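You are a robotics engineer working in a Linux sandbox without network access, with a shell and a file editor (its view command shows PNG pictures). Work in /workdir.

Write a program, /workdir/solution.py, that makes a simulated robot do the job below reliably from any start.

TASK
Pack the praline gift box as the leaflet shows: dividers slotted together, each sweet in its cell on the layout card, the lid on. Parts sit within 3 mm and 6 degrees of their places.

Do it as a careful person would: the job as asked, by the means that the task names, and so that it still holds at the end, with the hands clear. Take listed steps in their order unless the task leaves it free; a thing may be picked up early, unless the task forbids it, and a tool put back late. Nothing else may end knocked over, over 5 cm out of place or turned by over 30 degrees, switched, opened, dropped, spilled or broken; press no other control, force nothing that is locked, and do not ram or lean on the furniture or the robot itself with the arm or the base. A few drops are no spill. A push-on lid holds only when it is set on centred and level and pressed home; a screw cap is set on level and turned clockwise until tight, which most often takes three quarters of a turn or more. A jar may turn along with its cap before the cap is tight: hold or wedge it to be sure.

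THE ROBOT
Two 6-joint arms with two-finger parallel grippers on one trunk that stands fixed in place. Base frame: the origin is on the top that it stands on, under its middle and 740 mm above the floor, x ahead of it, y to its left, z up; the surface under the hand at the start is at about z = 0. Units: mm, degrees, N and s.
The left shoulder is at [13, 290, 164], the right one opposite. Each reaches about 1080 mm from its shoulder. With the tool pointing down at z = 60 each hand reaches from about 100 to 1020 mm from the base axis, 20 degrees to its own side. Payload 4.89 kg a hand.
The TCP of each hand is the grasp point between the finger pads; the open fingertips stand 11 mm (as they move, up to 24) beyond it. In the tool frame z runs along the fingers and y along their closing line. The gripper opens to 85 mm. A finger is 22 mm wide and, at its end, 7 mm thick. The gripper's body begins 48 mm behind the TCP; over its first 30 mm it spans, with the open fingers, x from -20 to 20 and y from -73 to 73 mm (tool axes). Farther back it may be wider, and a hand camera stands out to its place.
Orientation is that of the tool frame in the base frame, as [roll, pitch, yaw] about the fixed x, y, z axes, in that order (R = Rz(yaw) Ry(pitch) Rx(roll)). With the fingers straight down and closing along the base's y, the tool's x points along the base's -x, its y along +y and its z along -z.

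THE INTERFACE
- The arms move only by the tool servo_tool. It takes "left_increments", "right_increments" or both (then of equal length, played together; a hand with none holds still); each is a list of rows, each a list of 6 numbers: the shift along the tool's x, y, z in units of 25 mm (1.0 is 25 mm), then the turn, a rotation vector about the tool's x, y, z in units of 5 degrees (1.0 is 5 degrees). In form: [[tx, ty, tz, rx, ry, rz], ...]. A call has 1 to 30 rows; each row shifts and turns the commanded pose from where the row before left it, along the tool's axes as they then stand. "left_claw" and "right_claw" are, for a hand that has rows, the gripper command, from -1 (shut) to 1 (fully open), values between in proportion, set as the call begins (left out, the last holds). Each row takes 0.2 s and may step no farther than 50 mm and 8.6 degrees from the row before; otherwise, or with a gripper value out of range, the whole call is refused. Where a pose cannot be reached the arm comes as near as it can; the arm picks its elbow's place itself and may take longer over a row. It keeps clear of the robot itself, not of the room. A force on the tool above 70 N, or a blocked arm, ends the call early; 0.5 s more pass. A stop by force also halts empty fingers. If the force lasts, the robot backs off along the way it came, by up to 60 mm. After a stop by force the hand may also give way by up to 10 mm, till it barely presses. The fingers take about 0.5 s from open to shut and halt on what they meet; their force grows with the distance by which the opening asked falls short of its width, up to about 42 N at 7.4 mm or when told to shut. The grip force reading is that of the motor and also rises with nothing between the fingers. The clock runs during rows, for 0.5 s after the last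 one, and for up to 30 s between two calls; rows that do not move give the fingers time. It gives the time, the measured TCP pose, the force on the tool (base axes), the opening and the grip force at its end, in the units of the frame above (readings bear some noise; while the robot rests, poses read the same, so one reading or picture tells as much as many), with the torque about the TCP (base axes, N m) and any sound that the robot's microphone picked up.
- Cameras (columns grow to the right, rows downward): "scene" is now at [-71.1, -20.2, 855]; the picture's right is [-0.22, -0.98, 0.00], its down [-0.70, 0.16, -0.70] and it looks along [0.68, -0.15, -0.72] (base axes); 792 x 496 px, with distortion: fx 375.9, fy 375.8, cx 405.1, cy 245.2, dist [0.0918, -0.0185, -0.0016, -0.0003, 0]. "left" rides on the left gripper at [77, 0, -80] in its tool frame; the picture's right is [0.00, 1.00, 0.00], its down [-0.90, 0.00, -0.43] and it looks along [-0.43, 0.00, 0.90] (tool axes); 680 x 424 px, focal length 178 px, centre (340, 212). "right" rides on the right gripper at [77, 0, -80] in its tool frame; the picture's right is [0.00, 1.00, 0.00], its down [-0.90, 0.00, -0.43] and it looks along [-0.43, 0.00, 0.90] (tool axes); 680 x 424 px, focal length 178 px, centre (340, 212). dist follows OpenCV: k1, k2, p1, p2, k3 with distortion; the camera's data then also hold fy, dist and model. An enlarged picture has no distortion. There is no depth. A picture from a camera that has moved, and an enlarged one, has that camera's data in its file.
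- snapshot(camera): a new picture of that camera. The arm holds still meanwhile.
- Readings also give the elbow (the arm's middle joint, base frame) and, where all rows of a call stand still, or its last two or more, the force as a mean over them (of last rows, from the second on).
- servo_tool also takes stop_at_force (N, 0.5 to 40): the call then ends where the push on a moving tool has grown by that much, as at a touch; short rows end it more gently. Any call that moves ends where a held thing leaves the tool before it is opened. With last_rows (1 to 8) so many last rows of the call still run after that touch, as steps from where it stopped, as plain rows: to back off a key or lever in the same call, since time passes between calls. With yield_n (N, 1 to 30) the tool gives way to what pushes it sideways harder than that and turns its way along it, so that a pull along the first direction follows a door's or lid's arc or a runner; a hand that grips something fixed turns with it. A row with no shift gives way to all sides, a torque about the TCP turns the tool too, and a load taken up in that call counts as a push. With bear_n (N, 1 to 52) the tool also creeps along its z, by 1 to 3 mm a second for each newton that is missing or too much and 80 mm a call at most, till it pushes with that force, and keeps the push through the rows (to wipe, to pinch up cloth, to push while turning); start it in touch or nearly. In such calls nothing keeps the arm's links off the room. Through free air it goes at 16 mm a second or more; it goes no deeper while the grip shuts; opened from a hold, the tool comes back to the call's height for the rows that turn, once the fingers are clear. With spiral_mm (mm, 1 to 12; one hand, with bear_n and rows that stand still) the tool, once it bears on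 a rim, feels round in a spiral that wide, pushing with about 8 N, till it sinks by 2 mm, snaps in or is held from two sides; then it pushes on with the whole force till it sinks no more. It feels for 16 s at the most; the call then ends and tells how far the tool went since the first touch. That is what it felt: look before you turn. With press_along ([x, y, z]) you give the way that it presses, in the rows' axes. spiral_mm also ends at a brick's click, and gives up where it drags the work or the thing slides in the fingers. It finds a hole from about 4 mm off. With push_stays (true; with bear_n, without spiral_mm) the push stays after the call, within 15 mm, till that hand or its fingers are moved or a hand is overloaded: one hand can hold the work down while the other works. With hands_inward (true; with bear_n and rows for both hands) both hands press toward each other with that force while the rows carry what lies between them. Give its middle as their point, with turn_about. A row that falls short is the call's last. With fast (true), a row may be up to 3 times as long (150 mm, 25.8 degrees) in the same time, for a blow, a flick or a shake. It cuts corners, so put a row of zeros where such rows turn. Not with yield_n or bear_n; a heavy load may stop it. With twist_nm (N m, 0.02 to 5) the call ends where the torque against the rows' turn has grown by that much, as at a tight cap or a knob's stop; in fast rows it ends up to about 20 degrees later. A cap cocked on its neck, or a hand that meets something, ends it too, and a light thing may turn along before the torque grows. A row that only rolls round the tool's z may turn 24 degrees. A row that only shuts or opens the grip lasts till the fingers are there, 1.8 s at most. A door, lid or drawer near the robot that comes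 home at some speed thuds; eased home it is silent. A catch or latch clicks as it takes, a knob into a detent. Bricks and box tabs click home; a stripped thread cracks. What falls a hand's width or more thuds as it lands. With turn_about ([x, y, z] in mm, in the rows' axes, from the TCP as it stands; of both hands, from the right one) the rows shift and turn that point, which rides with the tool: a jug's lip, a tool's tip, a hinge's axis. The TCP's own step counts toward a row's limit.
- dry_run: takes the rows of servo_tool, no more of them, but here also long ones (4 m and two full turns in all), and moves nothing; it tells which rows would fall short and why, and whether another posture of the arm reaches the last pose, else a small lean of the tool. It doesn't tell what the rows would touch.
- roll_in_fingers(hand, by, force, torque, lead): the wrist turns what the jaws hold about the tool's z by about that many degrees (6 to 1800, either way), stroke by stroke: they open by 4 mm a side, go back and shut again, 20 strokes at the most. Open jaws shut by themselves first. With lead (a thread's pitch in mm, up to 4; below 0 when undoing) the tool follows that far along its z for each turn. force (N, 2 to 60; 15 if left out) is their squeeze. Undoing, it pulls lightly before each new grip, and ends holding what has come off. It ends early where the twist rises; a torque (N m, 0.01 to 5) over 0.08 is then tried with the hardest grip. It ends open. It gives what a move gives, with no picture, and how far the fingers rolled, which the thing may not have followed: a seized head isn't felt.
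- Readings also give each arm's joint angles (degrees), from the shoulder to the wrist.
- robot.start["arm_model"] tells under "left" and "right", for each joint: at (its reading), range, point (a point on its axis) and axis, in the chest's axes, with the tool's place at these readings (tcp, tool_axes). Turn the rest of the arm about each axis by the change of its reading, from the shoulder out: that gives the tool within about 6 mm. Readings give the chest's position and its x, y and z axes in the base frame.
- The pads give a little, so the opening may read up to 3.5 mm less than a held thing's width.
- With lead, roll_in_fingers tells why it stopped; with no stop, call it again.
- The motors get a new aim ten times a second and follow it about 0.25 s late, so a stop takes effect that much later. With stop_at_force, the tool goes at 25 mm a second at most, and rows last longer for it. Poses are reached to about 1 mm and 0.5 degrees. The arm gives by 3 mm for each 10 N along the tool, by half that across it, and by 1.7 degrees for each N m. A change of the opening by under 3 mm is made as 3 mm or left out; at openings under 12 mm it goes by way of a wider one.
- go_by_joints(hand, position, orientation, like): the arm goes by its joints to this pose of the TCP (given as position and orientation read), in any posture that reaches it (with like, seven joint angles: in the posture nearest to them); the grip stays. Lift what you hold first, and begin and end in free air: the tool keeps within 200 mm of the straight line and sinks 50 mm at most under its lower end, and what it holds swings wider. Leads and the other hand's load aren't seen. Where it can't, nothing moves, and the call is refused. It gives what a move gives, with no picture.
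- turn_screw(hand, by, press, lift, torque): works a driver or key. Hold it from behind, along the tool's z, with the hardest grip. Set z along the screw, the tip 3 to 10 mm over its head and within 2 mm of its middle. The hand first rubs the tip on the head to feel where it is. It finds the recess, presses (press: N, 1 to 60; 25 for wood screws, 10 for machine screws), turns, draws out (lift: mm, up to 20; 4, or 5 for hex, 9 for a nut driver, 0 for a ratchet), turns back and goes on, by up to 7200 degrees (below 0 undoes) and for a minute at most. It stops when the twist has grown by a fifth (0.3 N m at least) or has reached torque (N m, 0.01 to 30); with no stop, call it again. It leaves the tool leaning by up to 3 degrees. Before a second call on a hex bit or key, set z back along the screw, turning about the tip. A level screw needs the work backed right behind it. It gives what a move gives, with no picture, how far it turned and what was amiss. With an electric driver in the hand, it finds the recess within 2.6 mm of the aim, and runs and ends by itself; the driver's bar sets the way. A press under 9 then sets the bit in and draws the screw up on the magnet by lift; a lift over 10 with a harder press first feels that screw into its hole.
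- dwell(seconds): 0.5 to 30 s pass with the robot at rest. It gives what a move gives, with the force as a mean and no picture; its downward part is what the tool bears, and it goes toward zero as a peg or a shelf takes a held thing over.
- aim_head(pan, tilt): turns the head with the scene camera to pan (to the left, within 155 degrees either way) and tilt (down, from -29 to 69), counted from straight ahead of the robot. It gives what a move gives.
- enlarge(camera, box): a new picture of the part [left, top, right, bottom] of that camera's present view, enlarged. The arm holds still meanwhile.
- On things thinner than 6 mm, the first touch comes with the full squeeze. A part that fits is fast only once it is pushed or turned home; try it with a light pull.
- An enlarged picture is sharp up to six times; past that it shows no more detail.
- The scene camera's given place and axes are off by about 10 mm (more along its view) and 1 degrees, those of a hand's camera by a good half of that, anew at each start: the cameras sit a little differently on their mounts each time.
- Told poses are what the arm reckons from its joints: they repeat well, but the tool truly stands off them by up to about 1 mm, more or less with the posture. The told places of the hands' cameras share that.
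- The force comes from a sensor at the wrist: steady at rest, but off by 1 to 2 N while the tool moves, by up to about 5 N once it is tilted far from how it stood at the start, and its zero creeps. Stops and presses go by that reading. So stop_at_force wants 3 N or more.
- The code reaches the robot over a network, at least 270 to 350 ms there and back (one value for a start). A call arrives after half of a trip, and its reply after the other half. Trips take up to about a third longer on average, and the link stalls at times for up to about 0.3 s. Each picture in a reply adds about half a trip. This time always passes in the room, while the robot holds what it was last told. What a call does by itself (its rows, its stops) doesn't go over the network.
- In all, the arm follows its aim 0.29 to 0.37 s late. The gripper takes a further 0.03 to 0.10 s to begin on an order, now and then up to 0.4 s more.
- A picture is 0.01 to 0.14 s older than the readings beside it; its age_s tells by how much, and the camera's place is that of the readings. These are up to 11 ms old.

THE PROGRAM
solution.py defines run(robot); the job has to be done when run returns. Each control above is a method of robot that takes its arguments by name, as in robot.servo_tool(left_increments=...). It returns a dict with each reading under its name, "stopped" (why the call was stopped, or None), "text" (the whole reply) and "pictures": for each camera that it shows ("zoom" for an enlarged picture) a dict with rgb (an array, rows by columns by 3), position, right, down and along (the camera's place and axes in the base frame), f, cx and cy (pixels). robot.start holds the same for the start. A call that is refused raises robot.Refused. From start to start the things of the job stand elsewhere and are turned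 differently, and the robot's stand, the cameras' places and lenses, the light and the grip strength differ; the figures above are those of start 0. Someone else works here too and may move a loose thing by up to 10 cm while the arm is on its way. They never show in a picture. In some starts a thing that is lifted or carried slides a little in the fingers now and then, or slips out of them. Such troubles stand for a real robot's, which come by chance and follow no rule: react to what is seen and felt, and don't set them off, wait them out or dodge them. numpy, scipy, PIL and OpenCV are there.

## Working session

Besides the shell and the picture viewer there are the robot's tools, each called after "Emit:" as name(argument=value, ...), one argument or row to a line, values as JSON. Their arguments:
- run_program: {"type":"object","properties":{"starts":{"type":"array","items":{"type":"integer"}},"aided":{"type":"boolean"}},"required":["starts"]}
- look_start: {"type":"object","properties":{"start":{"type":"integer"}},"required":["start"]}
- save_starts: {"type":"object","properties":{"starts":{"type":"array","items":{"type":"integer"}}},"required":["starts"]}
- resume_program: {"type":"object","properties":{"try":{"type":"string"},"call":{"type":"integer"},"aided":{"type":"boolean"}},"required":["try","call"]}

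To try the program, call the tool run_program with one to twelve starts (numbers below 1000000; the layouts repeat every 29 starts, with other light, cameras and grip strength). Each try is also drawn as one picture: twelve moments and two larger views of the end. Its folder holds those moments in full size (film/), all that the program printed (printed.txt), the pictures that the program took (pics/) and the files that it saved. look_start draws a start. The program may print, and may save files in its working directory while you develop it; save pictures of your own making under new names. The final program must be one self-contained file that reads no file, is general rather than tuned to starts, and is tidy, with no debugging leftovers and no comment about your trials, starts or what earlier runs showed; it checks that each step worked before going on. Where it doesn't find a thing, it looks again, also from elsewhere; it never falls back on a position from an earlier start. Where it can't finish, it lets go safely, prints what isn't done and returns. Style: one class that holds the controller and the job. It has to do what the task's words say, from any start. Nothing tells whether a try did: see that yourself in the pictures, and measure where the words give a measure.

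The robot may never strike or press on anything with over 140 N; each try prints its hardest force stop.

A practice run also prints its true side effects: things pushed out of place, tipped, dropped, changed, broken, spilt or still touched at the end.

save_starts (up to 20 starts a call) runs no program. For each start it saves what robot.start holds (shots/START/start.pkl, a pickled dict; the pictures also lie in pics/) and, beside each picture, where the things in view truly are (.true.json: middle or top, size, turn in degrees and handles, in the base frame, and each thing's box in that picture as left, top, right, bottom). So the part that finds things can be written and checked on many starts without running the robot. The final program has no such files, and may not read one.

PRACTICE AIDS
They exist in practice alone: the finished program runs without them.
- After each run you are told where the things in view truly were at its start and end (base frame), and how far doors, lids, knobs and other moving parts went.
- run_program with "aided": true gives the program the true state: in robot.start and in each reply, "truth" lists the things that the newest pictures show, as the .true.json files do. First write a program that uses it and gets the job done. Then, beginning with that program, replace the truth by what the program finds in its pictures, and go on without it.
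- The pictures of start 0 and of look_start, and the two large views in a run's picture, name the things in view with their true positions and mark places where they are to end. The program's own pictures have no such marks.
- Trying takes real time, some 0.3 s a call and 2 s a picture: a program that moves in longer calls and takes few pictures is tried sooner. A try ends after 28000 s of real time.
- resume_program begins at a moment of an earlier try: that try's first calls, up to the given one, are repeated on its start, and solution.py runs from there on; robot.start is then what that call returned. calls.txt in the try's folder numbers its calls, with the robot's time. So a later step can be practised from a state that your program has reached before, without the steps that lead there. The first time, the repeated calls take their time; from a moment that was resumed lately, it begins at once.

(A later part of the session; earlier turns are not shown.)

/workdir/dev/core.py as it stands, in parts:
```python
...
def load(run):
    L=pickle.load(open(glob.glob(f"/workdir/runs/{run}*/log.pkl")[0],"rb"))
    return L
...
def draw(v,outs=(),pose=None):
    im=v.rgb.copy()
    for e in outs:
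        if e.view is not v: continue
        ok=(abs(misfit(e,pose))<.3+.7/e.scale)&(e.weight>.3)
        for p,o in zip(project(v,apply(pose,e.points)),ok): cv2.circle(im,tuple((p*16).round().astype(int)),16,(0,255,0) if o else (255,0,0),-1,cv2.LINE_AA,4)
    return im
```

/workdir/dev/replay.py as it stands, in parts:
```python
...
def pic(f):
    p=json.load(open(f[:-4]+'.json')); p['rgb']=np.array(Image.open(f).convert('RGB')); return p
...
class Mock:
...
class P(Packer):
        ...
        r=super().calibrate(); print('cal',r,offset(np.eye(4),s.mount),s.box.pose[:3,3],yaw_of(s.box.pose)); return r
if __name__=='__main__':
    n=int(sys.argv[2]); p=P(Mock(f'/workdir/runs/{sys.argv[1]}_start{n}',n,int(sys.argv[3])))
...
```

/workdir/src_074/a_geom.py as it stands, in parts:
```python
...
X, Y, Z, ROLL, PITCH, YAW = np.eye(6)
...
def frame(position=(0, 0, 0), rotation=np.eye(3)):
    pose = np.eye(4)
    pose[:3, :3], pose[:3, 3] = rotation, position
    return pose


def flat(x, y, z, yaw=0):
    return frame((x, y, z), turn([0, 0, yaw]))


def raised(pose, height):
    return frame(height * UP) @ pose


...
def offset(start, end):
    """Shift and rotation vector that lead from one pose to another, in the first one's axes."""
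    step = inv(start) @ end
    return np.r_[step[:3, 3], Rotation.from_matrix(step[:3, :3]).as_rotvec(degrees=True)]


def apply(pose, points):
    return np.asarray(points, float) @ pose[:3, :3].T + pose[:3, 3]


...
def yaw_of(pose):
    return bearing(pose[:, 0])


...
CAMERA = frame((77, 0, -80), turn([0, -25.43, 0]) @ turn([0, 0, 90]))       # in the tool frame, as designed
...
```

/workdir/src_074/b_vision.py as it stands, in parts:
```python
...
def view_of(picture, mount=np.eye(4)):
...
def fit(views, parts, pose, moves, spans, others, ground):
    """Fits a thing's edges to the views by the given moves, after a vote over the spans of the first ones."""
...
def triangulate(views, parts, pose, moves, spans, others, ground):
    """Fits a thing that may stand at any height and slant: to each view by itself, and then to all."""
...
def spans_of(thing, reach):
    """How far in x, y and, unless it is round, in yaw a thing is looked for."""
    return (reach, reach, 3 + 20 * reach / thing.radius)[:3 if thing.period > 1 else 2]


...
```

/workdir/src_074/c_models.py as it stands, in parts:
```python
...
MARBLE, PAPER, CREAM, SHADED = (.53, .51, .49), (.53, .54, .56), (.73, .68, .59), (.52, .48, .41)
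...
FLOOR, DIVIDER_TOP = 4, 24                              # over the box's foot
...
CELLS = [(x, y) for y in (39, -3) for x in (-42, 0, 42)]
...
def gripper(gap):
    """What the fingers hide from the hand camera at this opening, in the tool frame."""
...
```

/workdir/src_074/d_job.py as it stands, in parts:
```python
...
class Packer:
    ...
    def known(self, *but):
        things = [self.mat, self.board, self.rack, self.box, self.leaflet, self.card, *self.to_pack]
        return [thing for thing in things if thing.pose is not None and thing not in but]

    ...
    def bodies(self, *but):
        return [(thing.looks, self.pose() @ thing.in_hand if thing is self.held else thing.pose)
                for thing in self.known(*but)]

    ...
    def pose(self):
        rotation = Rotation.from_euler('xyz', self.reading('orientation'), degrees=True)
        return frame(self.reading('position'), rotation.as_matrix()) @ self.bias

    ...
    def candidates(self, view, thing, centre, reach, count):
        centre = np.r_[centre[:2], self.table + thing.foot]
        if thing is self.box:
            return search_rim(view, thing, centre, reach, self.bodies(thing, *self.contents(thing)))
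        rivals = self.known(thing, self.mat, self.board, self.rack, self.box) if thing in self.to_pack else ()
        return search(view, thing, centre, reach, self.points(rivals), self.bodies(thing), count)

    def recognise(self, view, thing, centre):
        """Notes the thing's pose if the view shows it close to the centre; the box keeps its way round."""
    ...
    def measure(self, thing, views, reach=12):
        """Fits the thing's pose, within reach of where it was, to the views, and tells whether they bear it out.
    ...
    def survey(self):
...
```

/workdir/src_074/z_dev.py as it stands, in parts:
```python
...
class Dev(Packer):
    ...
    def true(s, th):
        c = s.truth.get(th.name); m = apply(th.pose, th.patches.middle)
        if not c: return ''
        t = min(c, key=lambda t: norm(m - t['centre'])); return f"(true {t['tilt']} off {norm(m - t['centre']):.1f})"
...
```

```bash
cd /workdir/dev; cat chk.py; cat > ends074.txt <<'E'
240 759 -203 86 | 741 -202 86 | 744 -223 176 | 783 -205 86 | 747 -181 177 | 717 -242 | 721 -201 86 | 723 -158 | 759 -245 | 762 -203 | 765 -162 83 | 804 -206 86 | 759 -203 86
241 742 387 142 | 732 372 142 | 751 363 -127 | 757 406 142 | 717 389 -127 | 751 330 | 719 356 143 | 684 382 | 778 363 | 745 389 | 710 415 145 | 769 421 142 | 742 388 143
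242 363 112 -91 | 381 112 -91 | 376 91 -1 | 339 112 -91 | 377 133 -1 | 402 153 | 402 111 -91 | 401 69 | 360 154 | 361 112 | 359 70 -95 | 319 112 -91 | 363 112 -91
243 756 -188 92 | 738 -189 92 | 744 -209 -178 | 780 -187 92 | 742 -167 -178 | 719 -232 | 717 -189 92 | 716 -148 | 761 -230 | 759 -188 | 757 -147 90 | 801 -185 92 | 756 -188 92
244 747 -216 86 | 729 -216 86 | 732 -237 176 | 771 -218 86 | 735 -195 176 | 707 -256 | 708 -213 86 | 711 -171 | 748 -258 | 749 -216 | 753 -174 84 | 791 -219 86 | 747 -216 86
245 761 -197 95 | 743 -199 95 | 749 -219 -175 | 785 -195 95 | 746 -177 -175 | 726 -243 | 721 -201 95 | 718 -158 | 767 -239 | 763 -197 | 759 -155 92 | 804 -194 95 | 762 -198 95
246 736 406 129 | 754 421 129 | 739 382 -141 | 722 395 129 | 712 414 -141 | 732 349 | 706 382 129 | 680 415 | 764 376 | 738 408 | 712 441 132 | 769 433 129 | 736 407 129
247 747 -214 95 | 729 -215 95 | 735 -236 -175 | 771 -212 95 | 732 -194 -175 | 712 -259 | 708 -218 95 | 704 -175 | 753 -256 | 749 -213 | 746 -172 92 | 790 -210 95 | 747 -214 95
248 754 373 131 | 740 361 131 | 758 349 -138 | 772 389 131 | 730 380 -139 | 753 315 | 725 347 131 | 697 379 | 784 343 | 756 375 | 728 406 129 | 793 395 131 | 754 374 132
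249 739 390 133 | 726 379 133 | 744 366 -137 | 757 407 133 | 715 397 -137 | 740 333 | 711 364 133 | 681 394 | 771 362 | 742 393 | 713 423 136 | 771 420 133 | 739 390 133
E
python3 chk.py ends074.txt
```

```text
"""rows: start box(x y yaw) | long | short | long | short | dark | white | rasp | pist | foiled | blue | bar | lid"""
import sys,numpy as np
L=[(0,18,0,180),(0,-24,0,180)]; S=[(-21,13.5,90,360),(21,13.5,90,360)]
P=list(zip('long short long short dark white rasp pist foiled blue bar lid'.split(),[L,S,L,S,[(-42,39)],[(0,39,0,90)],[(42,39)],[(-42,-3)],[(0,-3)],[(42,-3,0,45)],[(0,-43.6,0,180)],[(0,0,0,180)]]))
for line in open(sys.argv[1]):
    c=[np.array(p.split(),float) for p in line.split('|')]; n,bx,by,a=c[0]; co,si=np.cos(np.radians(a)),np.sin(np.radians(a)); out=[]
    for (name,o),p in zip(P,c[1:]):
        u=np.array([[co,si],[-si,co]])@(p[:2]-[bx,by]); q=min(o,key=lambda q:np.hypot(*(u-q[:2])))
        out.append((np.hypot(*(u-q[:2])),abs((p[2]-a-q[2]+q[3]/2)%q[3]-q[3]/2) if len(p)>2 else 0,name))
    w,r=max(out),max(out,key=lambda o:o[1]); print(int(n),'worst %.1f mm (%s), %.0f deg (%s)'%(w[0],w[2],r[1],r[2]))
240 worst 1.5 mm (bar), 3 deg (blue)
241 worst 1.4 mm (long), 3 deg (blue)
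242 worst 1.0 mm (foiled), 4 deg (blue)
243 worst 2.1 mm (bar), 2 deg (blue)
244 worst 2.0 mm (dark), 2 deg (blue)
245 worst 1.4 mm (lid), 3 deg (blue)
246 worst 1.2 mm (rasp), 3 deg (blue)
247 worst 1.2 mm (foiled), 3 deg (blue)
248 worst 9.0 mm (bar), 2 deg (blue)
249 worst 1.3 mm (pist), 3 deg (blue)
```

View /workdir/runs/074_start241/film.png

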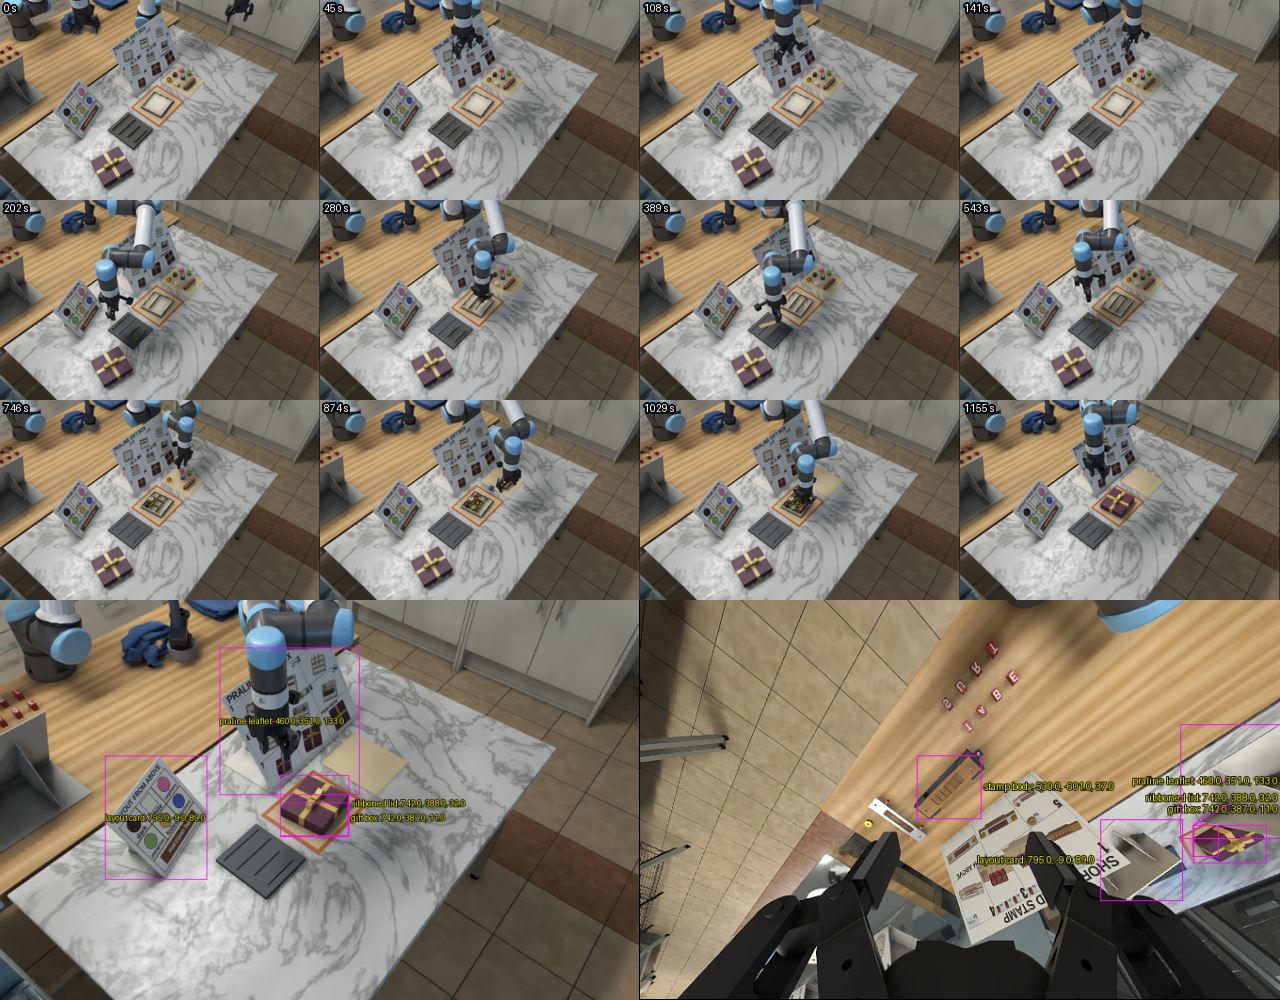

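```bash
cd /workdir; ls runs/074_start248/pics | grep png | tail -32 | tr '\n' ' '; cat dev/z1.py; grep -n "def the_bar" -A14 src/c_models.py; sed -n '/^class Thing/,/^def /p' src/c_models.py
```

```text
340_zoom.png 345_zoom.png 347_zoom.png 350_zoom.png 352_zoom.png 354_zoom.png 360_zoom.png 363_zoom.png 368_zoom.png 371_zoom.png 373_zoom.png 375_zoom.png 377_zoom.png 383_zoom.png 385_zoom.png 391_zoom.png 393_zoom.png 395_zoom.png 397_zoom.png 400_zoom.png 407_zoom.png 409_zoom.png 411_zoom.png 418_zoom.png 420_zoom.png 422_zoom.png 424_zoom.png 426_zoom.png 434_zoom.png 437_zoom.png 443_zoom.png 445_zoom.png from PIL import Image,ImageDraw
import glob,sys
ks=sys.argv[2].split(','); W=Image.new('RGB',(4*420,(len(ks)+3)//4*262))
for k,n in enumerate(ks):
    im=Image.open(f'/workdir/runs/{sys.argv[1]}/pics/{n}_zoom.png').convert('RGB'); im.thumbnail((420,262)); ImageDraw.Draw(im).text((3,3),n,(255,0,0)); W.paste(im,((k%4)*420,(k//4)*262))
W.save('a.png')
174:def the_bar():
175-    stripes = [part for x in range(-40, 41, 10)
176-               for part in moved(flat(x, 0, 0, -22), [slab(1.6, 15.6, 24.4, CREAM, 23)])]
177-    return sweet('marzipan bar', [rounded(99.6, 19.4, 23.8, 3.3, BROWN), *stripes], 180, 20.4, (0, 180))
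178-
179-
180-def the_lid():
181-    parts = [slab(*2 * LID_HALF, LID_TOP, WINE), slab(137, 16, 33.15, GOLD), slab(16, 131, 33.15, GOLD)]
182-    bow = [rounded(68, 19, 50, 4, (.58, .45, .19))]
183-    return thing_of('lid', parts, MARBLE, 180, 4, margin=12, trim=bow, place=flat(0, 0, FLOOR), symmetry=180,
184-                    width=20, standpoints=(-60, 60), leans=range(-45, 46, 5),
185-                    grips=[(x, 36, yaw) for x in (0, -13, 13, -25, 25) for yaw in (0, 180)])
186-
187-
188-def oblong(left, right, low, high):
class Thing(Bag):
    __eq__ = object.__eq__


def thing_of(name, parts, ground, period, step, foot=0, margin=6, trim=(), marks=(), sure=0.72, key=None,
```

```bash
cd /workdir/dev; python3 z1.py 074_start248 368,371,373,375,377,383,385,391,393,395,397,400,407,409,411,418,420,422,424,426; sed -n '/^def sweet/,/^def /p' ../src/c_models.py; sed -n '/^def thing_of/,/^def /p' ../src/c_models.py
```

```text
def sweet(name, parts, symmetry=None, width=27, grip_yaws=range(0, 360, 30), domed=False):
    """A sweet; a round one has no symmetry angle."""
    return thing_of(name, parts, TAN, symmetry or 1, 2, BOARD_TOP, 8, sure=0.55, place=None, symmetry=symmetry,
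                    width=width, soft=True, domed=domed, standpoints=(-45, 45),
                    grips=[(0, 10 if domed else 13, yaw) for yaw in grip_yaws])


def the_pralines():
def thing_of(name, parts, ground, period, step, foot=0, margin=6, trim=(), marks=(), sure=0.72, key=None,
             standpoints=(0,), leans=range(-20, 21, 10), soft=False, **more):
    """A thing not yet found, which looks alike every period degrees and is searched for on a grid of this step.

    The edges of its parts are measured; its trim has no sharp shape and only helps to recognise it.
    Its key parts tell which way round it stands.
    """
    looks = [*parts, *trim]
    rims = [np.linspace(start, end, int(norm(end - start) / 10) + 2)
            for part in looks for start, end in part.edges if norm(end - start) > 15]
    body = np.vstack([*rims, skin(looks, ground, 0, 120)[0]])
    return Thing(name=name, parts=parts, looks=looks, key=key, ground=ground, period=period, step=step, foot=foot,
                 marks=np.vstack([marks_of(looks, ground, margin), *marks]), sure=sure, pose=None, fallen=False,
                 tries=0, standpoints=standpoints, leans=leans, soft=soft, patches=surface(looks),
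                 core=surface(parts[:1] if soft else parts).points,
                 body=body, radius=norm(body[:, :2], axis=1).max(), height=body[:, 2].max(), **more)


def grips_of(thing):
```

View /workdir/dev/a.png

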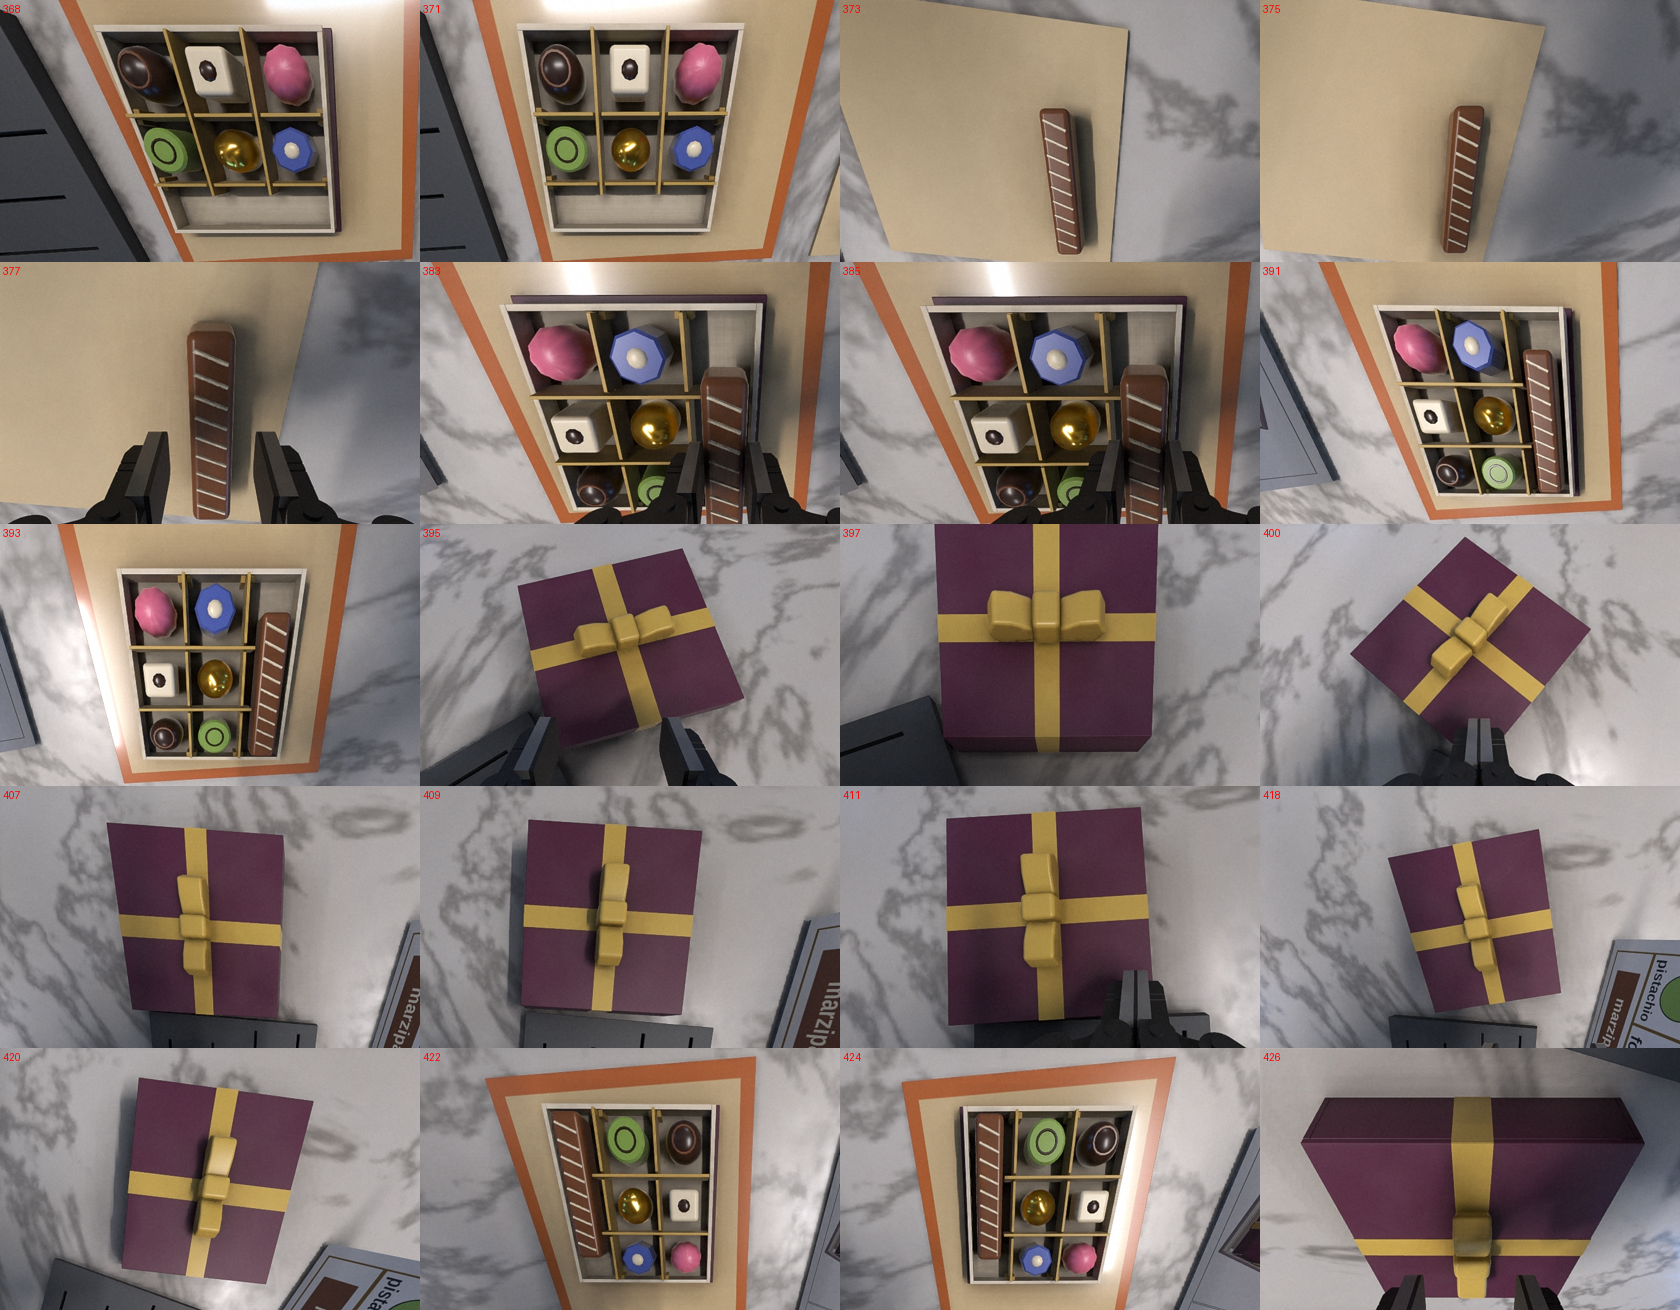

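```bash
cd /workdir; sed -n '/^BORNE_OUT/,$p' src/b_vision.py; grep -n "def " src/b_vision.py
```

```text
BORNE_OUT = 0.45        # the share of a thing's edges that has to show


def spans_of(thing, reach):
    """How far in x, y and, unless it is round, in yaw a thing is looked for."""
    return (reach, reach, 3 + 20 * reach / thing.radius)[:3 if thing.period > 1 else 2]


def examine(view, thing, pose, others):
    """The thing's best pose near the given one; it is sure if its colours and its edges together bear it out."""
    found, spans = compare(view, thing, pose, others), spans_of(thing, 12)
    edges = Bag(pose=found.pose, support=0)
    if found.likeness > thing.sure - 0.2:
        edges = fit([view], thing.parts, found.pose, np.array([X, Y, YAW][:len(spans)]), spans, others, thing.ground)
    worth = found.likeness + edges.support
    return Bag(pose=edges.pose if edges.support > BORNE_OUT else found.pose, likeness=found.likeness, worth=worth,
               sure=found.likeness > thing.sure and worth > thing.sure + 0.55)


def search(view, thing, centre, reach, taken=(), others=(), count=8):
    """The thing's likeliest poses within reach of the centre, away from the points that other things take."""
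    stride = np.degrees(2 * thing.step / thing.radius)
    yaws = np.linspace(0, thing.period, int(np.ceil(thing.period / stride)), endpoint=False)
    scores, grid = scan(view, thing, centre, reach, yaws)
    if len(taken):
        scores[:, KDTree(taken[:, :2]).query(grid[..., :2])[0] < 10] = -1
    found = []
    while len(found) < (count if any(each.sure for each in found) else 5 * count):
        k, i, j = np.unravel_index(scores.argmax(), scores.shape)
        found.append(examine(view, thing, flat(*grid[i, j], yaws[k]), others))
        alike = (abs(wrap(yaws - yaws[k], thing.period)) < 3 * stride) | (found[-1].likeness == 0)
        scores[alike[:, None, None] & (norm(grid - grid[i, j], axis=2) < 6 * thing.step)] = -1
    return sorted(found, key=lambda each: -each.worth)


def search_rim(view, box, centre, reach, others):
    """The box's likeliest poses, found by its bright rim, which shows whatever lies in the box or shades it."""
    pitch, found = 1.5, []
    half = np.round(box.rim[:2] / pitch).astype(int)
    axis = np.arange(-reach - box.radius, reach + box.radius, pitch)
    grid = np.stack(np.meshgrid(axis, axis, 0, indexing='ij'), -1)[:, :, 0]
    for yaw in range(0, 180, 2):
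        plane, score = flat(*centre, yaw), 0
        light = sample(view.shades, project(view, apply(plane, grid + box.rim[2] * UP)))[..., 0]
        for k in (0, 1):
            ridge = light - np.maximum(np.roll(light, 2, k), np.roll(light, -2, k))
            sides = uniform_filter1d(ridge.clip(0, 0.08), 2 * half[1 - k], 1 - k).clip(0) ** 0.5
            score = score + np.roll(sides, half[k], k) + np.roll(sides, -half[k], k)
        found.append(Bag(score=score.max(), pose=plane @ frame(grid.reshape(-1, 3)[score.argmax()])))
    fits = [fit([view], box.parts, candidate.pose, np.array([X, Y, Z, YAW]), (3, 3, 8, 3), others, box.ground)
            for candidate in sorted(found, key=lambda candidate: -candidate.score)[:4]]
    return [Bag(pose=flat(*each.pose[:2, 3], centre[2], yaw_of(each.pose)), likeness=each.support,
                sure=each.support > box.sure) for each in sorted(fits, key=lambda each: -each.support)]
8:def solid(points, colour):
23:def block(xs, ys, zs, colour):
27:def slab(length, width, top, colour, bottom=0):
31:def lathe(profile, colour, sides=24):
37:def moved(pose, parts):
41:def cast(eye, rays, bodies, ground):
61:def lighting(upwardness):
65:def skin(parts, ground, margin, count=6000):
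80:def tones(rgb):
87:def shades(rgb):
93:def view_of(picture, mount=np.eye(4)):
103:def project(view, points, pose=None):
114:def inside(view, pixels):
118:def sample(image, pixels):
125:def marks_of(parts, ground, margin, count=140):
133:def expected_shades(thing, pose, eye, bodies):
140:def blurred_shades(view, thing, point):
145:def scan(view, thing, centre, reach, yaws):
172:def in_sight(view, points, others):
177:def compare(view, thing, pose, others=()):
198:def outline(view, parts, pose, others, ground, spacing=2.):
232:def responses(edges, reach, steps):
243:def match(edges, reach):
258:def misfit(edges, pose, camera=None):
263:def vote(edges, pose, moves, spans, grain=0.8):
279:def solve(residuals, weights, count, scale, rounds=4):
290:def borne_out(edges, pose):
295:def support_of(edges, pose, moves):
302:def adjust(outlines, pose, moves, scale):
310:def fit(views, parts, pose, moves, spans, others, ground):
325:def triangulate(views, parts, pose, moves, spans, others, ground):
341:def spans_of(thing, reach):
346:def examine(view, thing, pose, others):
357:def search(view, thing, centre, reach, taken=(), others=(), count=8):
373:def search_rim(view, box, centre, reach, others):
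```

```bash
cd /workdir; sed -n '/^def outline/,/^BORNE_OUT/p' src/b_vision.py; sed -n '/^def spans_of/,/^def /p' src/c_models.py
```

```text
def outline(view, parts, pose, others, ground, spacing=2.):
    """Points on the edges that a thing should show in the view, with the change of tone across each.

    That change is given twice, as what lies behind the edge may be lit or in shadow.
    """
    eye = view.pose[:3, 3]
    local_eye, points, directions = apply(inv(pose), eye), [], []
    for part in parts:
        facing = (part.planes[:, :3] @ local_eye + part.planes[:, 3] > 0)[part.sides]
        normals = part.planes[part.sides, :3]
        crease = facing.all(1) & (dot(normals[:, 0], normals[:, 1]) < 0.75)
        for start, end in part.edges[(facing[:, 0] != facing[:, 1]) | crease]:
            count = int(np.clip(round(norm(end - start) / spacing), 3 if len(part.edges) <= 12 else 1, 40))
            points.append(start + (np.arange(count)[:, None] + 0.5) / count * (end - start))
            directions.append(np.tile(unit(end - start), (count, 1)))
    points, directions = np.vstack(points), np.vstack(directions) @ pose[:3, :3].T
    world = apply(pose, points)
    aside = 0.25 * unit(np.cross(world - eye, directions))
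    bodies = [(parts, pose), *others, *view.fingers]
    a, b = (cast(eye, world + s * aside - eye, bodies, ground) for s in (1, -1))
    pixels = project(view, world)
    along = project(view, world + 0.1 * directions) - pixels
    normal = unit(along[:, ::-1] * [1, -1])
    across = dot(project(view, world + aside) - pixels, normal)
    behind = np.where(a.depth > b.depth, 1, 0)[:, None]
    contrast = np.stack([tones(EXPOSURE * a.lit * light ** behind) - tones(EXPOSURE * b.lit * light ** (1 - behind))
                         for light in (1, 0.5)], 2)
    unhidden = (1 - np.maximum(a.depth, b.depth)) * norm(world - eye, axis=1) < 1
    strength = norm(contrast, axis=1, keepdims=True)
    keep = inside(view, pixels) & unhidden & (strength[:, 0, 0] > 0.08) & (norm(along, axis=1) > 0.1 * abs(across))
    return Bag(view=view, points=points[keep], pixels=pixels[keep], contrast=(contrast / strength.clip(0.1))[keep],
               normal=(normal * np.sign(across)[:, None])[keep], scale=abs(across[keep]) / 0.25)


def responses(edges, reach, steps):
    """Pixel offsets across each edge point, and how strongly the expected change of tone shows there."""
    offsets = np.linspace(-reach, reach, steps) * edges.scale[:, None]
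    normal = edges.normal[:, None]
    pixels = edges.pixels[:, None] + offsets[..., None] * normal
    across = normal * np.maximum(0.8, offsets[:, 1] - offsets[:, 0])[:, None, None]
    along = normal[..., ::-1] * [1, -1] * np.minimum(0.5 * edges.scale, 2.5)[:, None, None]
    change = sum(s * sample(edges.view.tones, pixels + k * along + s * across) for k in (-1, 0, 1) for s in (1, -1))
    return offsets, (change / 3 @ edges.contrast).max(2) * inside(edges.view, pixels)


def match(edges, reach):
    """Notes for each edge point where the picture shows it, and how clearly."""
    offsets, response = responses(edges, reach + 0.3, 41)
    middle = response[:, 1:-1]
    peaks = middle * ((middle >= response[:, :-2]) & (middle > response[:, 2:]))
    nearness = np.exp(-0.5 * (offsets[:, 1:-1] / edges.scale[:, None] / reach) ** 2)
    rows, best = np.arange(len(peaks)), (peaks * nearness).argmax(1)
    a, b, c = (response[rows, best + k] for k in range(3))
    fraction = np.clip((a - c) / np.minimum(2 * (a - 2 * b + c), -1e-6), -0.5, 0.5)
    shift = offsets[rows, best + 1] + fraction * (offsets[:, 1] - offsets[:, 0])
    edges.found = edges.pixels + shift[:, None] * edges.normal
    edges.weight = np.clip((peaks[rows, best] - 0.015) / 0.06, 0, 1)
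    return edges


def misfit(edges, pose, camera=None):
    """By how many mm the thing's edges at this pose miss those that were matched."""
    return dot(project(edges.view, apply(pose, edges.points), camera) - edges.found, edges.normal) / edges.scale


def vote(edges, pose, moves, spans, grain=0.8):
    """The pose, within the spans of the given moves, at which most edge points meet an edge of the picture."""
    edges.found = edges.pixels
    slopes = np.stack([misfit(edges, pose @ twist(0.01 * move)) / 0.01 for move in moves], 1)
    strides = grain / np.maximum(np.percentile(abs(slopes), 90, axis=0), 0.05)
    axes = [np.linspace(-span, span, 2 * int(np.ceil(span / stride)) + 1) for span, stride in zip(spans, strides)]
    grid = np.stack(np.meshgrid(*axes), -1).reshape(-1, len(axes)).astype(np.float32)
    reach = (abs(slopes) @ spans).max() + grain
    steps = 2 * int(2 * reach / grain) + 1
    support = cv2.dilate(np.tanh(responses(edges, reach, steps)[1] / 0.12).astype(np.float32), np.ones((1, 2)))
    score = np.zeros(len(grid), np.float32)
    for slope, row in zip((slopes * (steps - 1) / 2 / reach).astype(np.float32), support):
        score += row[(grid @ slope + (steps + 1) / 2).astype(np.int32).clip(0, steps - 1)]
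    return pose @ twist(grid[score.argmax()] @ moves)


def solve(residuals, weights, count, scale, rounds=4):
    """Least squares in which residuals far beyond the scale count for little."""
    x = np.zeros(count)
    for _ in range(rounds):
        r = residuals(x)
        slopes = np.stack([(residuals(x + 0.01 * e) - r) / 0.01 for e in np.eye(count)], 1)
        w = weights / (1 + (r / scale) ** 2) ** 2
        x -= np.linalg.solve(slopes.T @ (slopes * w[:, None]) + 0.01 * np.eye(count), slopes.T @ (w * r) + 0.01 * x)
    return x


def borne_out(edges, pose):
    """Which of the edge points the picture shows where they should be."""
    return (edges.weight > 0.3) & (abs(misfit(edges, pose)) < 0.3 + 0.7 / edges.scale)


def support_of(edges, pose, moves):
    """The share of the edges that the picture shows, of those across the thing or those along it, whichever is less."""
    error, shown = misfit(edges, pose), borne_out(edges, pose)
    telling = [(misfit(edges, pose @ twist(move)) - error) ** 2 for move in moves if move[:2].any()]
    return min(shown @ weights / (weights.sum() + 1) for weights in telling)


def adjust(outlines, pose, moves, scale):
    """The pose, reached by the given moves, that brings the edges closest to where they were matched."""
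    weights = np.concatenate([edges.weight for edges in outlines])
    steps = solve(lambda x: np.concatenate([misfit(edges, pose @ twist(x @ moves)) for edges in outlines]),
                  weights, len(moves), scale)
    return pose @ twist(steps @ moves)


def fit(views, parts, pose, moves, spans, others, ground):
    """Fits a thing's edges to the views by the given moves, after a vote over the spans of the first ones."""
    if spans:
        edges = outline(views[0], parts, pose, others, ground, 3.)
        if len(edges.points) > 8:
            pose = vote(edges, pose, moves[:len(spans)], np.array(spans, float))
    for reach in (1.2, 0.8, 0.5):
        outlines = [outline(view, parts, pose, others, ground) for view in views]
        outlines = [edges for edges in outlines if len(edges.points) >= 8]
        if len(outlines) < min(len(views), 2):
            return Bag(pose=pose, support=0, outlines=[])
        pose = adjust([match(edges, reach) for edges in outlines], pose, moves, reach)
    return Bag(pose=pose, support=np.mean([support_of(edges, pose, moves) for edges in outlines]), outlines=outlines)


def triangulate(views, parts, pose, moves, spans, others, ground):
    """Fits a thing that may stand at any height and slant: to each view by itself, and then to all."""
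    singles = [fit([view], parts, pose, moves[:5], spans, others, ground) for view in views]
    outlines = [edges for single in singles for edges in single.outlines]
    if len(outlines) < len(views):
        return Bag(pose=pose, support=0)
    for scale in (20, 2):
        pose = adjust(outlines, pose, moves, scale)
    return fit(views, parts, pose, moves, None, others, ground)


# ---------------------------------------------------------------- searching by colours and edges

BORNE_OUT = 0.45        # the share of a thing's edges that has to show
```

```bash
cd /workdir/dev; cat > z10.py <<'E'
exec(open('replay.py').read().split("if __name__")[0])
import os
def surveyed(run,n):
    f=f'/tmp/mount_{run}_{n}.pkl'; p=P(Mock(f'/workdir/runs/{run}_start{n}',n,60))
    if os.path.exists(f): p.mount,p.table,p.hand,poses=pickle.load(open(f,'rb'))
    else:
        try: p.survey()
        except Done: pass
        poses={t.name+str(k):t.pose for k,t in enumerate(p.known())}; pickle.dump((p.mount,p.table,p.hand,poses),open(f,'wb'))
    return p,poses
def V(p,run,n,k,gap=50):
    q=pic(f'/workdir/runs/{run}_start{n}/pics/{k:03d}_zoom.png'); v=view_of(q,p.mount); v.fingers=[(gripper(gap),v.told@inv(CAMERA))]; v.rgb=q['rgb']; return v
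if __name__=='__main__':
    p,poses=surveyed('074',248)
    for k,P_ in poses.items(): print(k,P_[:3,3],round(yaw_of(P_),1))
    bar=p.bar; true=flat(634,585,p.table+3,141); vs=[V(p,'074',248,k) for k in (373,375)]
    for dx in (-10,0,10):
        for v in vs:
            f=fit([v],bar.parts,true@frame((dx,0,0)),np.array([X,Y,YAW]),(3,3,3),(),bar.ground); print(dx,offset(true,f.pose),round(f.support,2),len(f.outlines[0].points))
        f=triangulate(vs,bar.parts,true@frame((dx,0,0)),np.array([X,Y,YAW,Z]),spans_of(bar,12),(),bar.ground); print(' tri',offset(true,f.pose),round(f.support,2))
    ims=[]
    for dx in (0,10,-10):
        f=fit([vs[0]],bar.parts,true@frame((dx,0,0)),np.array([X,Y,YAW]),(3,3,3),(),bar.ground); ims.append(draw(vs[0],f.outlines,f.pose)[150:,280:480])
    cv2.imwrite('a.png',cv2.resize(np.hstack(ims)[...,::-1],None,fx=2.4,fy=2.4,interpolation=cv2.INTER_CUBIC))
E
python3 z10.py | grep -v '  pic' | tail -32
```

```text
box [753.26 375.09   3.19] 131.3
box [753.3  375.26   3.19] 131.3
box [753.39 375.1    3.19] 131.3
box [753.36 374.99   3.19] 131.3
cal True [-0.56  8.19  5.78 -0.8   0.22  0.13] [753.36 374.99   3.19] 131.33904016786644
mat0 [743.38 389.77   1.19] 135.0
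board1 [580.23 551.89   1.19] 135.1
rack2 [894.86 237.5    1.19] 135.0
box3 [753.36 374.99   3.19] 131.3
leaflet4 [531.49 384.42   1.19] 128.8
layout card5 [838.59  79.55   1.19] 128.5
long divider6 [878.99 222.42   6.19] 135.0
long divider7 [847.84 191.27   6.19] 134.9
short divider8 [909.89 253.4    6.19] 135.0
short divider9 [941.12 284.77   6.19] 134.9
dark praline10 [538.68 502.64   4.19] 0.0
white praline11 [613.91 523.38   4.19] 36.1
raspberry praline12 [521.94 548.04   4.19] 0.0
pistachio praline13 [538.89 595.28   4.19] 0.0
foiled praline14 [581.21 459.22   4.19] 0.0
blueberry praline15 [590.37 565.88   4.19] 43.5
marzipan bar16 [634.29 585.97   4.19] 140.7
lid17 [1072.65  182.74    1.19] 117.5
-10 [-8.99 -0.55  0.    0.    0.   -0.19] 0.7 411
-10 [-8.92 -0.77  0.    0.    0.   -0.43] 0.84 434
 tri [-8.89 -0.67  0.51  0.    0.   -0.23] 0.76
0 [ 1.05 -0.59  0.    0.    0.   -0.19] 0.8 440
0 [ 1.09 -0.86  0.    0.    0.   -0.23] 0.96 450
 tri [ 1.12 -0.72  0.53  0.    0.   -0.19] 0.88
10 [11.04 -0.63  0.    0.    0.   -0.25] 0.66 450
10 [11.15 -0.8   0.    0.    0.   -0.4 ] 0.81 452
 tri [11.12 -0.74  0.52  0.    0.   -0.25] 0.73
```

View /workdir/dev/a.png

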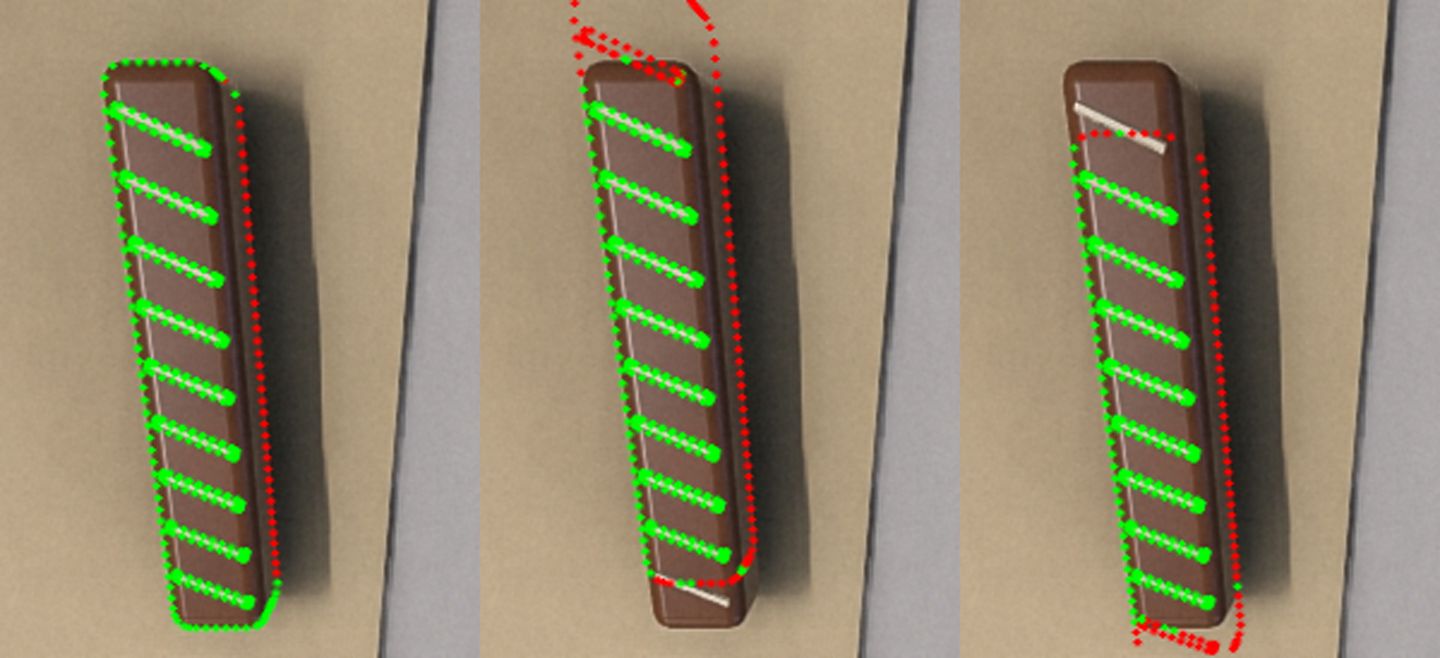

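```bash
cd /workdir/dev; cat > z11.py <<'E'
from z10 import *
p,poses=surveyed('074',248)
for t,P_ in zip([p.mat,p.board,p.rack,p.box,p.leaflet,p.card,*p.to_pack],poses.values()): t.pose=P_
for t in p.dividers: t.pose=p.box.pose@t.place
for t,c in zip(p.pralines,CELLS): t.pose=p.box.pose@flat(*c,FLOOR)
bar=p.bar; true=flat(634,585,p.table+3,141); vs=[V(p,'074',248,k) for k in (373,375)]
print('survey',offset(true,bar.pose))
for v in vs:
    print([ (offset(true,f.pose)[[0,1,5]],round(f.likeness,2),round(f.worth,2)) for f in p.candidates(v,bar,bar.pose[:3,3],8,3)])
print(p.recognise(vs[0],bar,bar.pose[:3,3]),offset(true,bar.pose)); print(p.measure(bar,vs),offset(true,bar.pose))
goal=p.box.pose@bar.place
for ks in ((391,393),(422,424)):
    vs=[V(p,'074',248,k) for k in ks]
    for dx in (-10,0,10):
        f=triangulate(vs,bar.parts,goal@frame((dx,0,0)),np.array([X,Y,YAW,Z]),spans_of(bar,12),p.bodies(bar),bar.ground); print(ks,dx,offset(goal,f.pose),round(f.support,2))
E
python3 z11.py | tail -12; sed -n '/^def compare/,/^def outline/p' ../src/b_vision.py
```

```text
survey [ 0.39 -0.94  0.    0.    0.   -0.27]
[(array([-7.73,  2.43, -0.23]), np.float32(0.42), np.float64(0.88)), (array([ -0.9 ,  -6.89, -11.51]), np.float32(0.35), np.float32(0.35)), (array([ 5.29, -8.18, 10.22]), np.float32(0.34), np.float32(0.34)), (array([ 9.11, -8.8 , -7.01]), np.float32(0.26), np.float32(0.26)), (array([  -6.46,    3.32, -111.72]), np.float32(0.2), np.float32(0.2)), (array([  -7.45,    4.18, -103.99]), np.float32(0.18), np.float32(0.18)), (array([   4.41,    2.55, -111.72]), np.float32(0.18), np.float32(0.18)), (array([  9.09,   4.48, -73.56]), np.float32(0.16), np.float32(0.16)), (array([  8.56,   3.73, -99.49]), np.float32(0.16), np.float32(0.16)), (array([ -0.94,   8.47, -84.72]),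 np.float32(0.16), np.float32(0.16)), (array([   7.74,   10.1 , -135.42]), np.float32(0.15), np.float32(0.15)), (array([  8.29,   1.94, -33.57]), np.float32(0.15), np.float32(0.15)), (array([ -3.71,  -6.14, -55.5 ]), np.float32(0.14), np.float32(0.14)), (array([  1.6 ,   2.12, -32.94]), np.float32(0.12), np.float32(0.12)), (array([  -7.1 ,    7.17, -124.01]), np.float32(0.1), np.float32(0.1))]
[(array([ 1.09, -0.86, -0.24]), np.float32(0.81), np.float64(1.76)), (array([ 1.09, -0.85, -0.24]), np.float32(0.73), np.float64(1.67)), (array([-7.8 ,  0.43, -0.93]), np.float32(0.71), np.float64(1.12))]
False [ 0.39 -0.94  0.    0.    0.   -0.27]
True [ 1.12 -0.72  0.54  0.    0.   -0.19]
(391, 393) -10 [-9.63  0.39  0.86  0.    0.   -0.25] 0.64
(391, 393) 0 [ 0.39  0.37  0.87  0.    0.   -0.32] 0.52
(391, 393) 10 [10.38  0.29  0.83  0.    0.   -0.37] 0.47
(422, 424) -10 [-9.82  0.08  0.86  0.    0.   -0.41] 0.93
(422, 424) 0 [ 0.19  0.03  0.87  0.    0.   -0.44] 0.8
(422, 424) 10 [10.18 -0.06  0.81  0.    0.   -0.44] 0.71
def compare(view, thing, pose, others=()):
    """The pose near the given one at which the thing looks most like the view, and that likeness, up to 1."""
    eye, shown = view.pose[:3, 3], in_sight(view, apply(pose, thing.marks) + 8 * UP, others)
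    if shown.mean() < 0.3:
        return Bag(pose=pose, likeness=0)
    image = blurred_shades(view, thing, pose[:3, 3])
    for size in (1, 0.5, 0.25):
        without = expected_shades(thing, pose, eye, others)[shown]
        expected = expected_shades(thing, pose, eye, [(thing.looks, pose), *others])[shown] - without
        shifts = np.linspace(-2, 2, 5) * size * thing.step
        yaws = np.degrees(shifts / thing.radius) if thing.period > 1 else [0]
        poses = [pose @ flat(x, y, 0, yaw) for x, y, yaw in product(shifts, shifts, yaws)]
        seen = sample(image, project(view, np.array([apply(near, thing.marks[shown]) for near in poses]))) - without
        seen, expected = seen - seen.mean(1, keepdims=True), expected - expected.mean(0)
        scores = 2 * (seen * expected).sum((1, 2)) / (seen ** 2 + expected ** 2 + 1e-4).sum((1, 2))
        pose = poses[scores.argmax()]
    return Bag(pose=pose, likeness=scores.max() * min(1, 0.2 + shown.mean()))


# ---------------------------------------------------------------- measuring a thing by its edges

def outline(view, parts, pose, others, ground, spacing=2.):
```

```bash
cd /workdir/dev; cat > z12.py <<'E'
from z10 import *
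p,poses=surveyed('074',248); bar=p.bar; true=flat(634,585,p.table+3,141)@frame((1.1,-.7,0))
for t,P_ in zip([p.mat,p.board,p.rack,p.box,p.leaflet,p.card,*p.to_pack],poses.values()): t.pose=P_
goal=p.box.pose@bar.place
v=V(p,'074',248,377,32); T=v.told@inv(CAMERA); print('tool in bar frame at 377',apply(inv(true),T[:3,3]),apply(inv(true),apply(T,(0,0,50))))
ims=[]
for k in (383,385):
    v=V(p,'074',248,k,19); T=v.told@inv(CAMERA); print(k,'tool in goal frame',apply(inv(goal),T[:3,3]),apply(inv(goal),apply(T,(0,0,50))))
    for dx in (-20,-10,0,10):
        f=fit([v],bar.parts,raised(goal,29)@frame((dx,0,0)),np.array([X,Y,YAW,Z,PITCH]),(3,3),(),CREAM); print(dx,offset(goal,f.pose),round(f.support,2))
        if k==385: ims.append(draw(v,f.outlines,f.pose)[100:,400:600])
cv2.imwrite('a.png',cv2.resize(np.hstack(ims)[...,::-1],None,fx=2,fy=2,interpolation=cv2.INTER_CUBIC))
E
python3 z12.py | tail -12
```

```text
tool in bar frame at 377 [10.15 -0.79 67.01] [10.15 -0.68 17.01]
383 tool in goal frame [-1.43  0.14 66.41] [-1.62 -0.15 16.41]
-20 [-21.26   0.99  29.16  -0.01   1.17  -1.4 ] 0.73
-10 [-14.16   0.81  26.69   0.01   3.76  -0.64] 0.84
0 [-3.82  0.67 26.4  -0.    3.49 -0.81] 0.7
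10 [ 7.54  0.4  27.24 -0.    2.08 -1.14] 0.6
385 tool in goal frame [ 0.14 -0.09 65.91] [ 0.34 -0.15 15.91]
-20 [-19.25   0.87  28.58  -0.01   0.61  -1.47] 0.74
-10 [-8.74  0.52 28.88  0.01 -0.11 -1.37] 0.74
0 [-2.64  0.55 25.19  0.01  3.67 -0.65] 0.7
10 [ 9.99  0.19 27.42  0.    1.13 -1.26] 0.61
```

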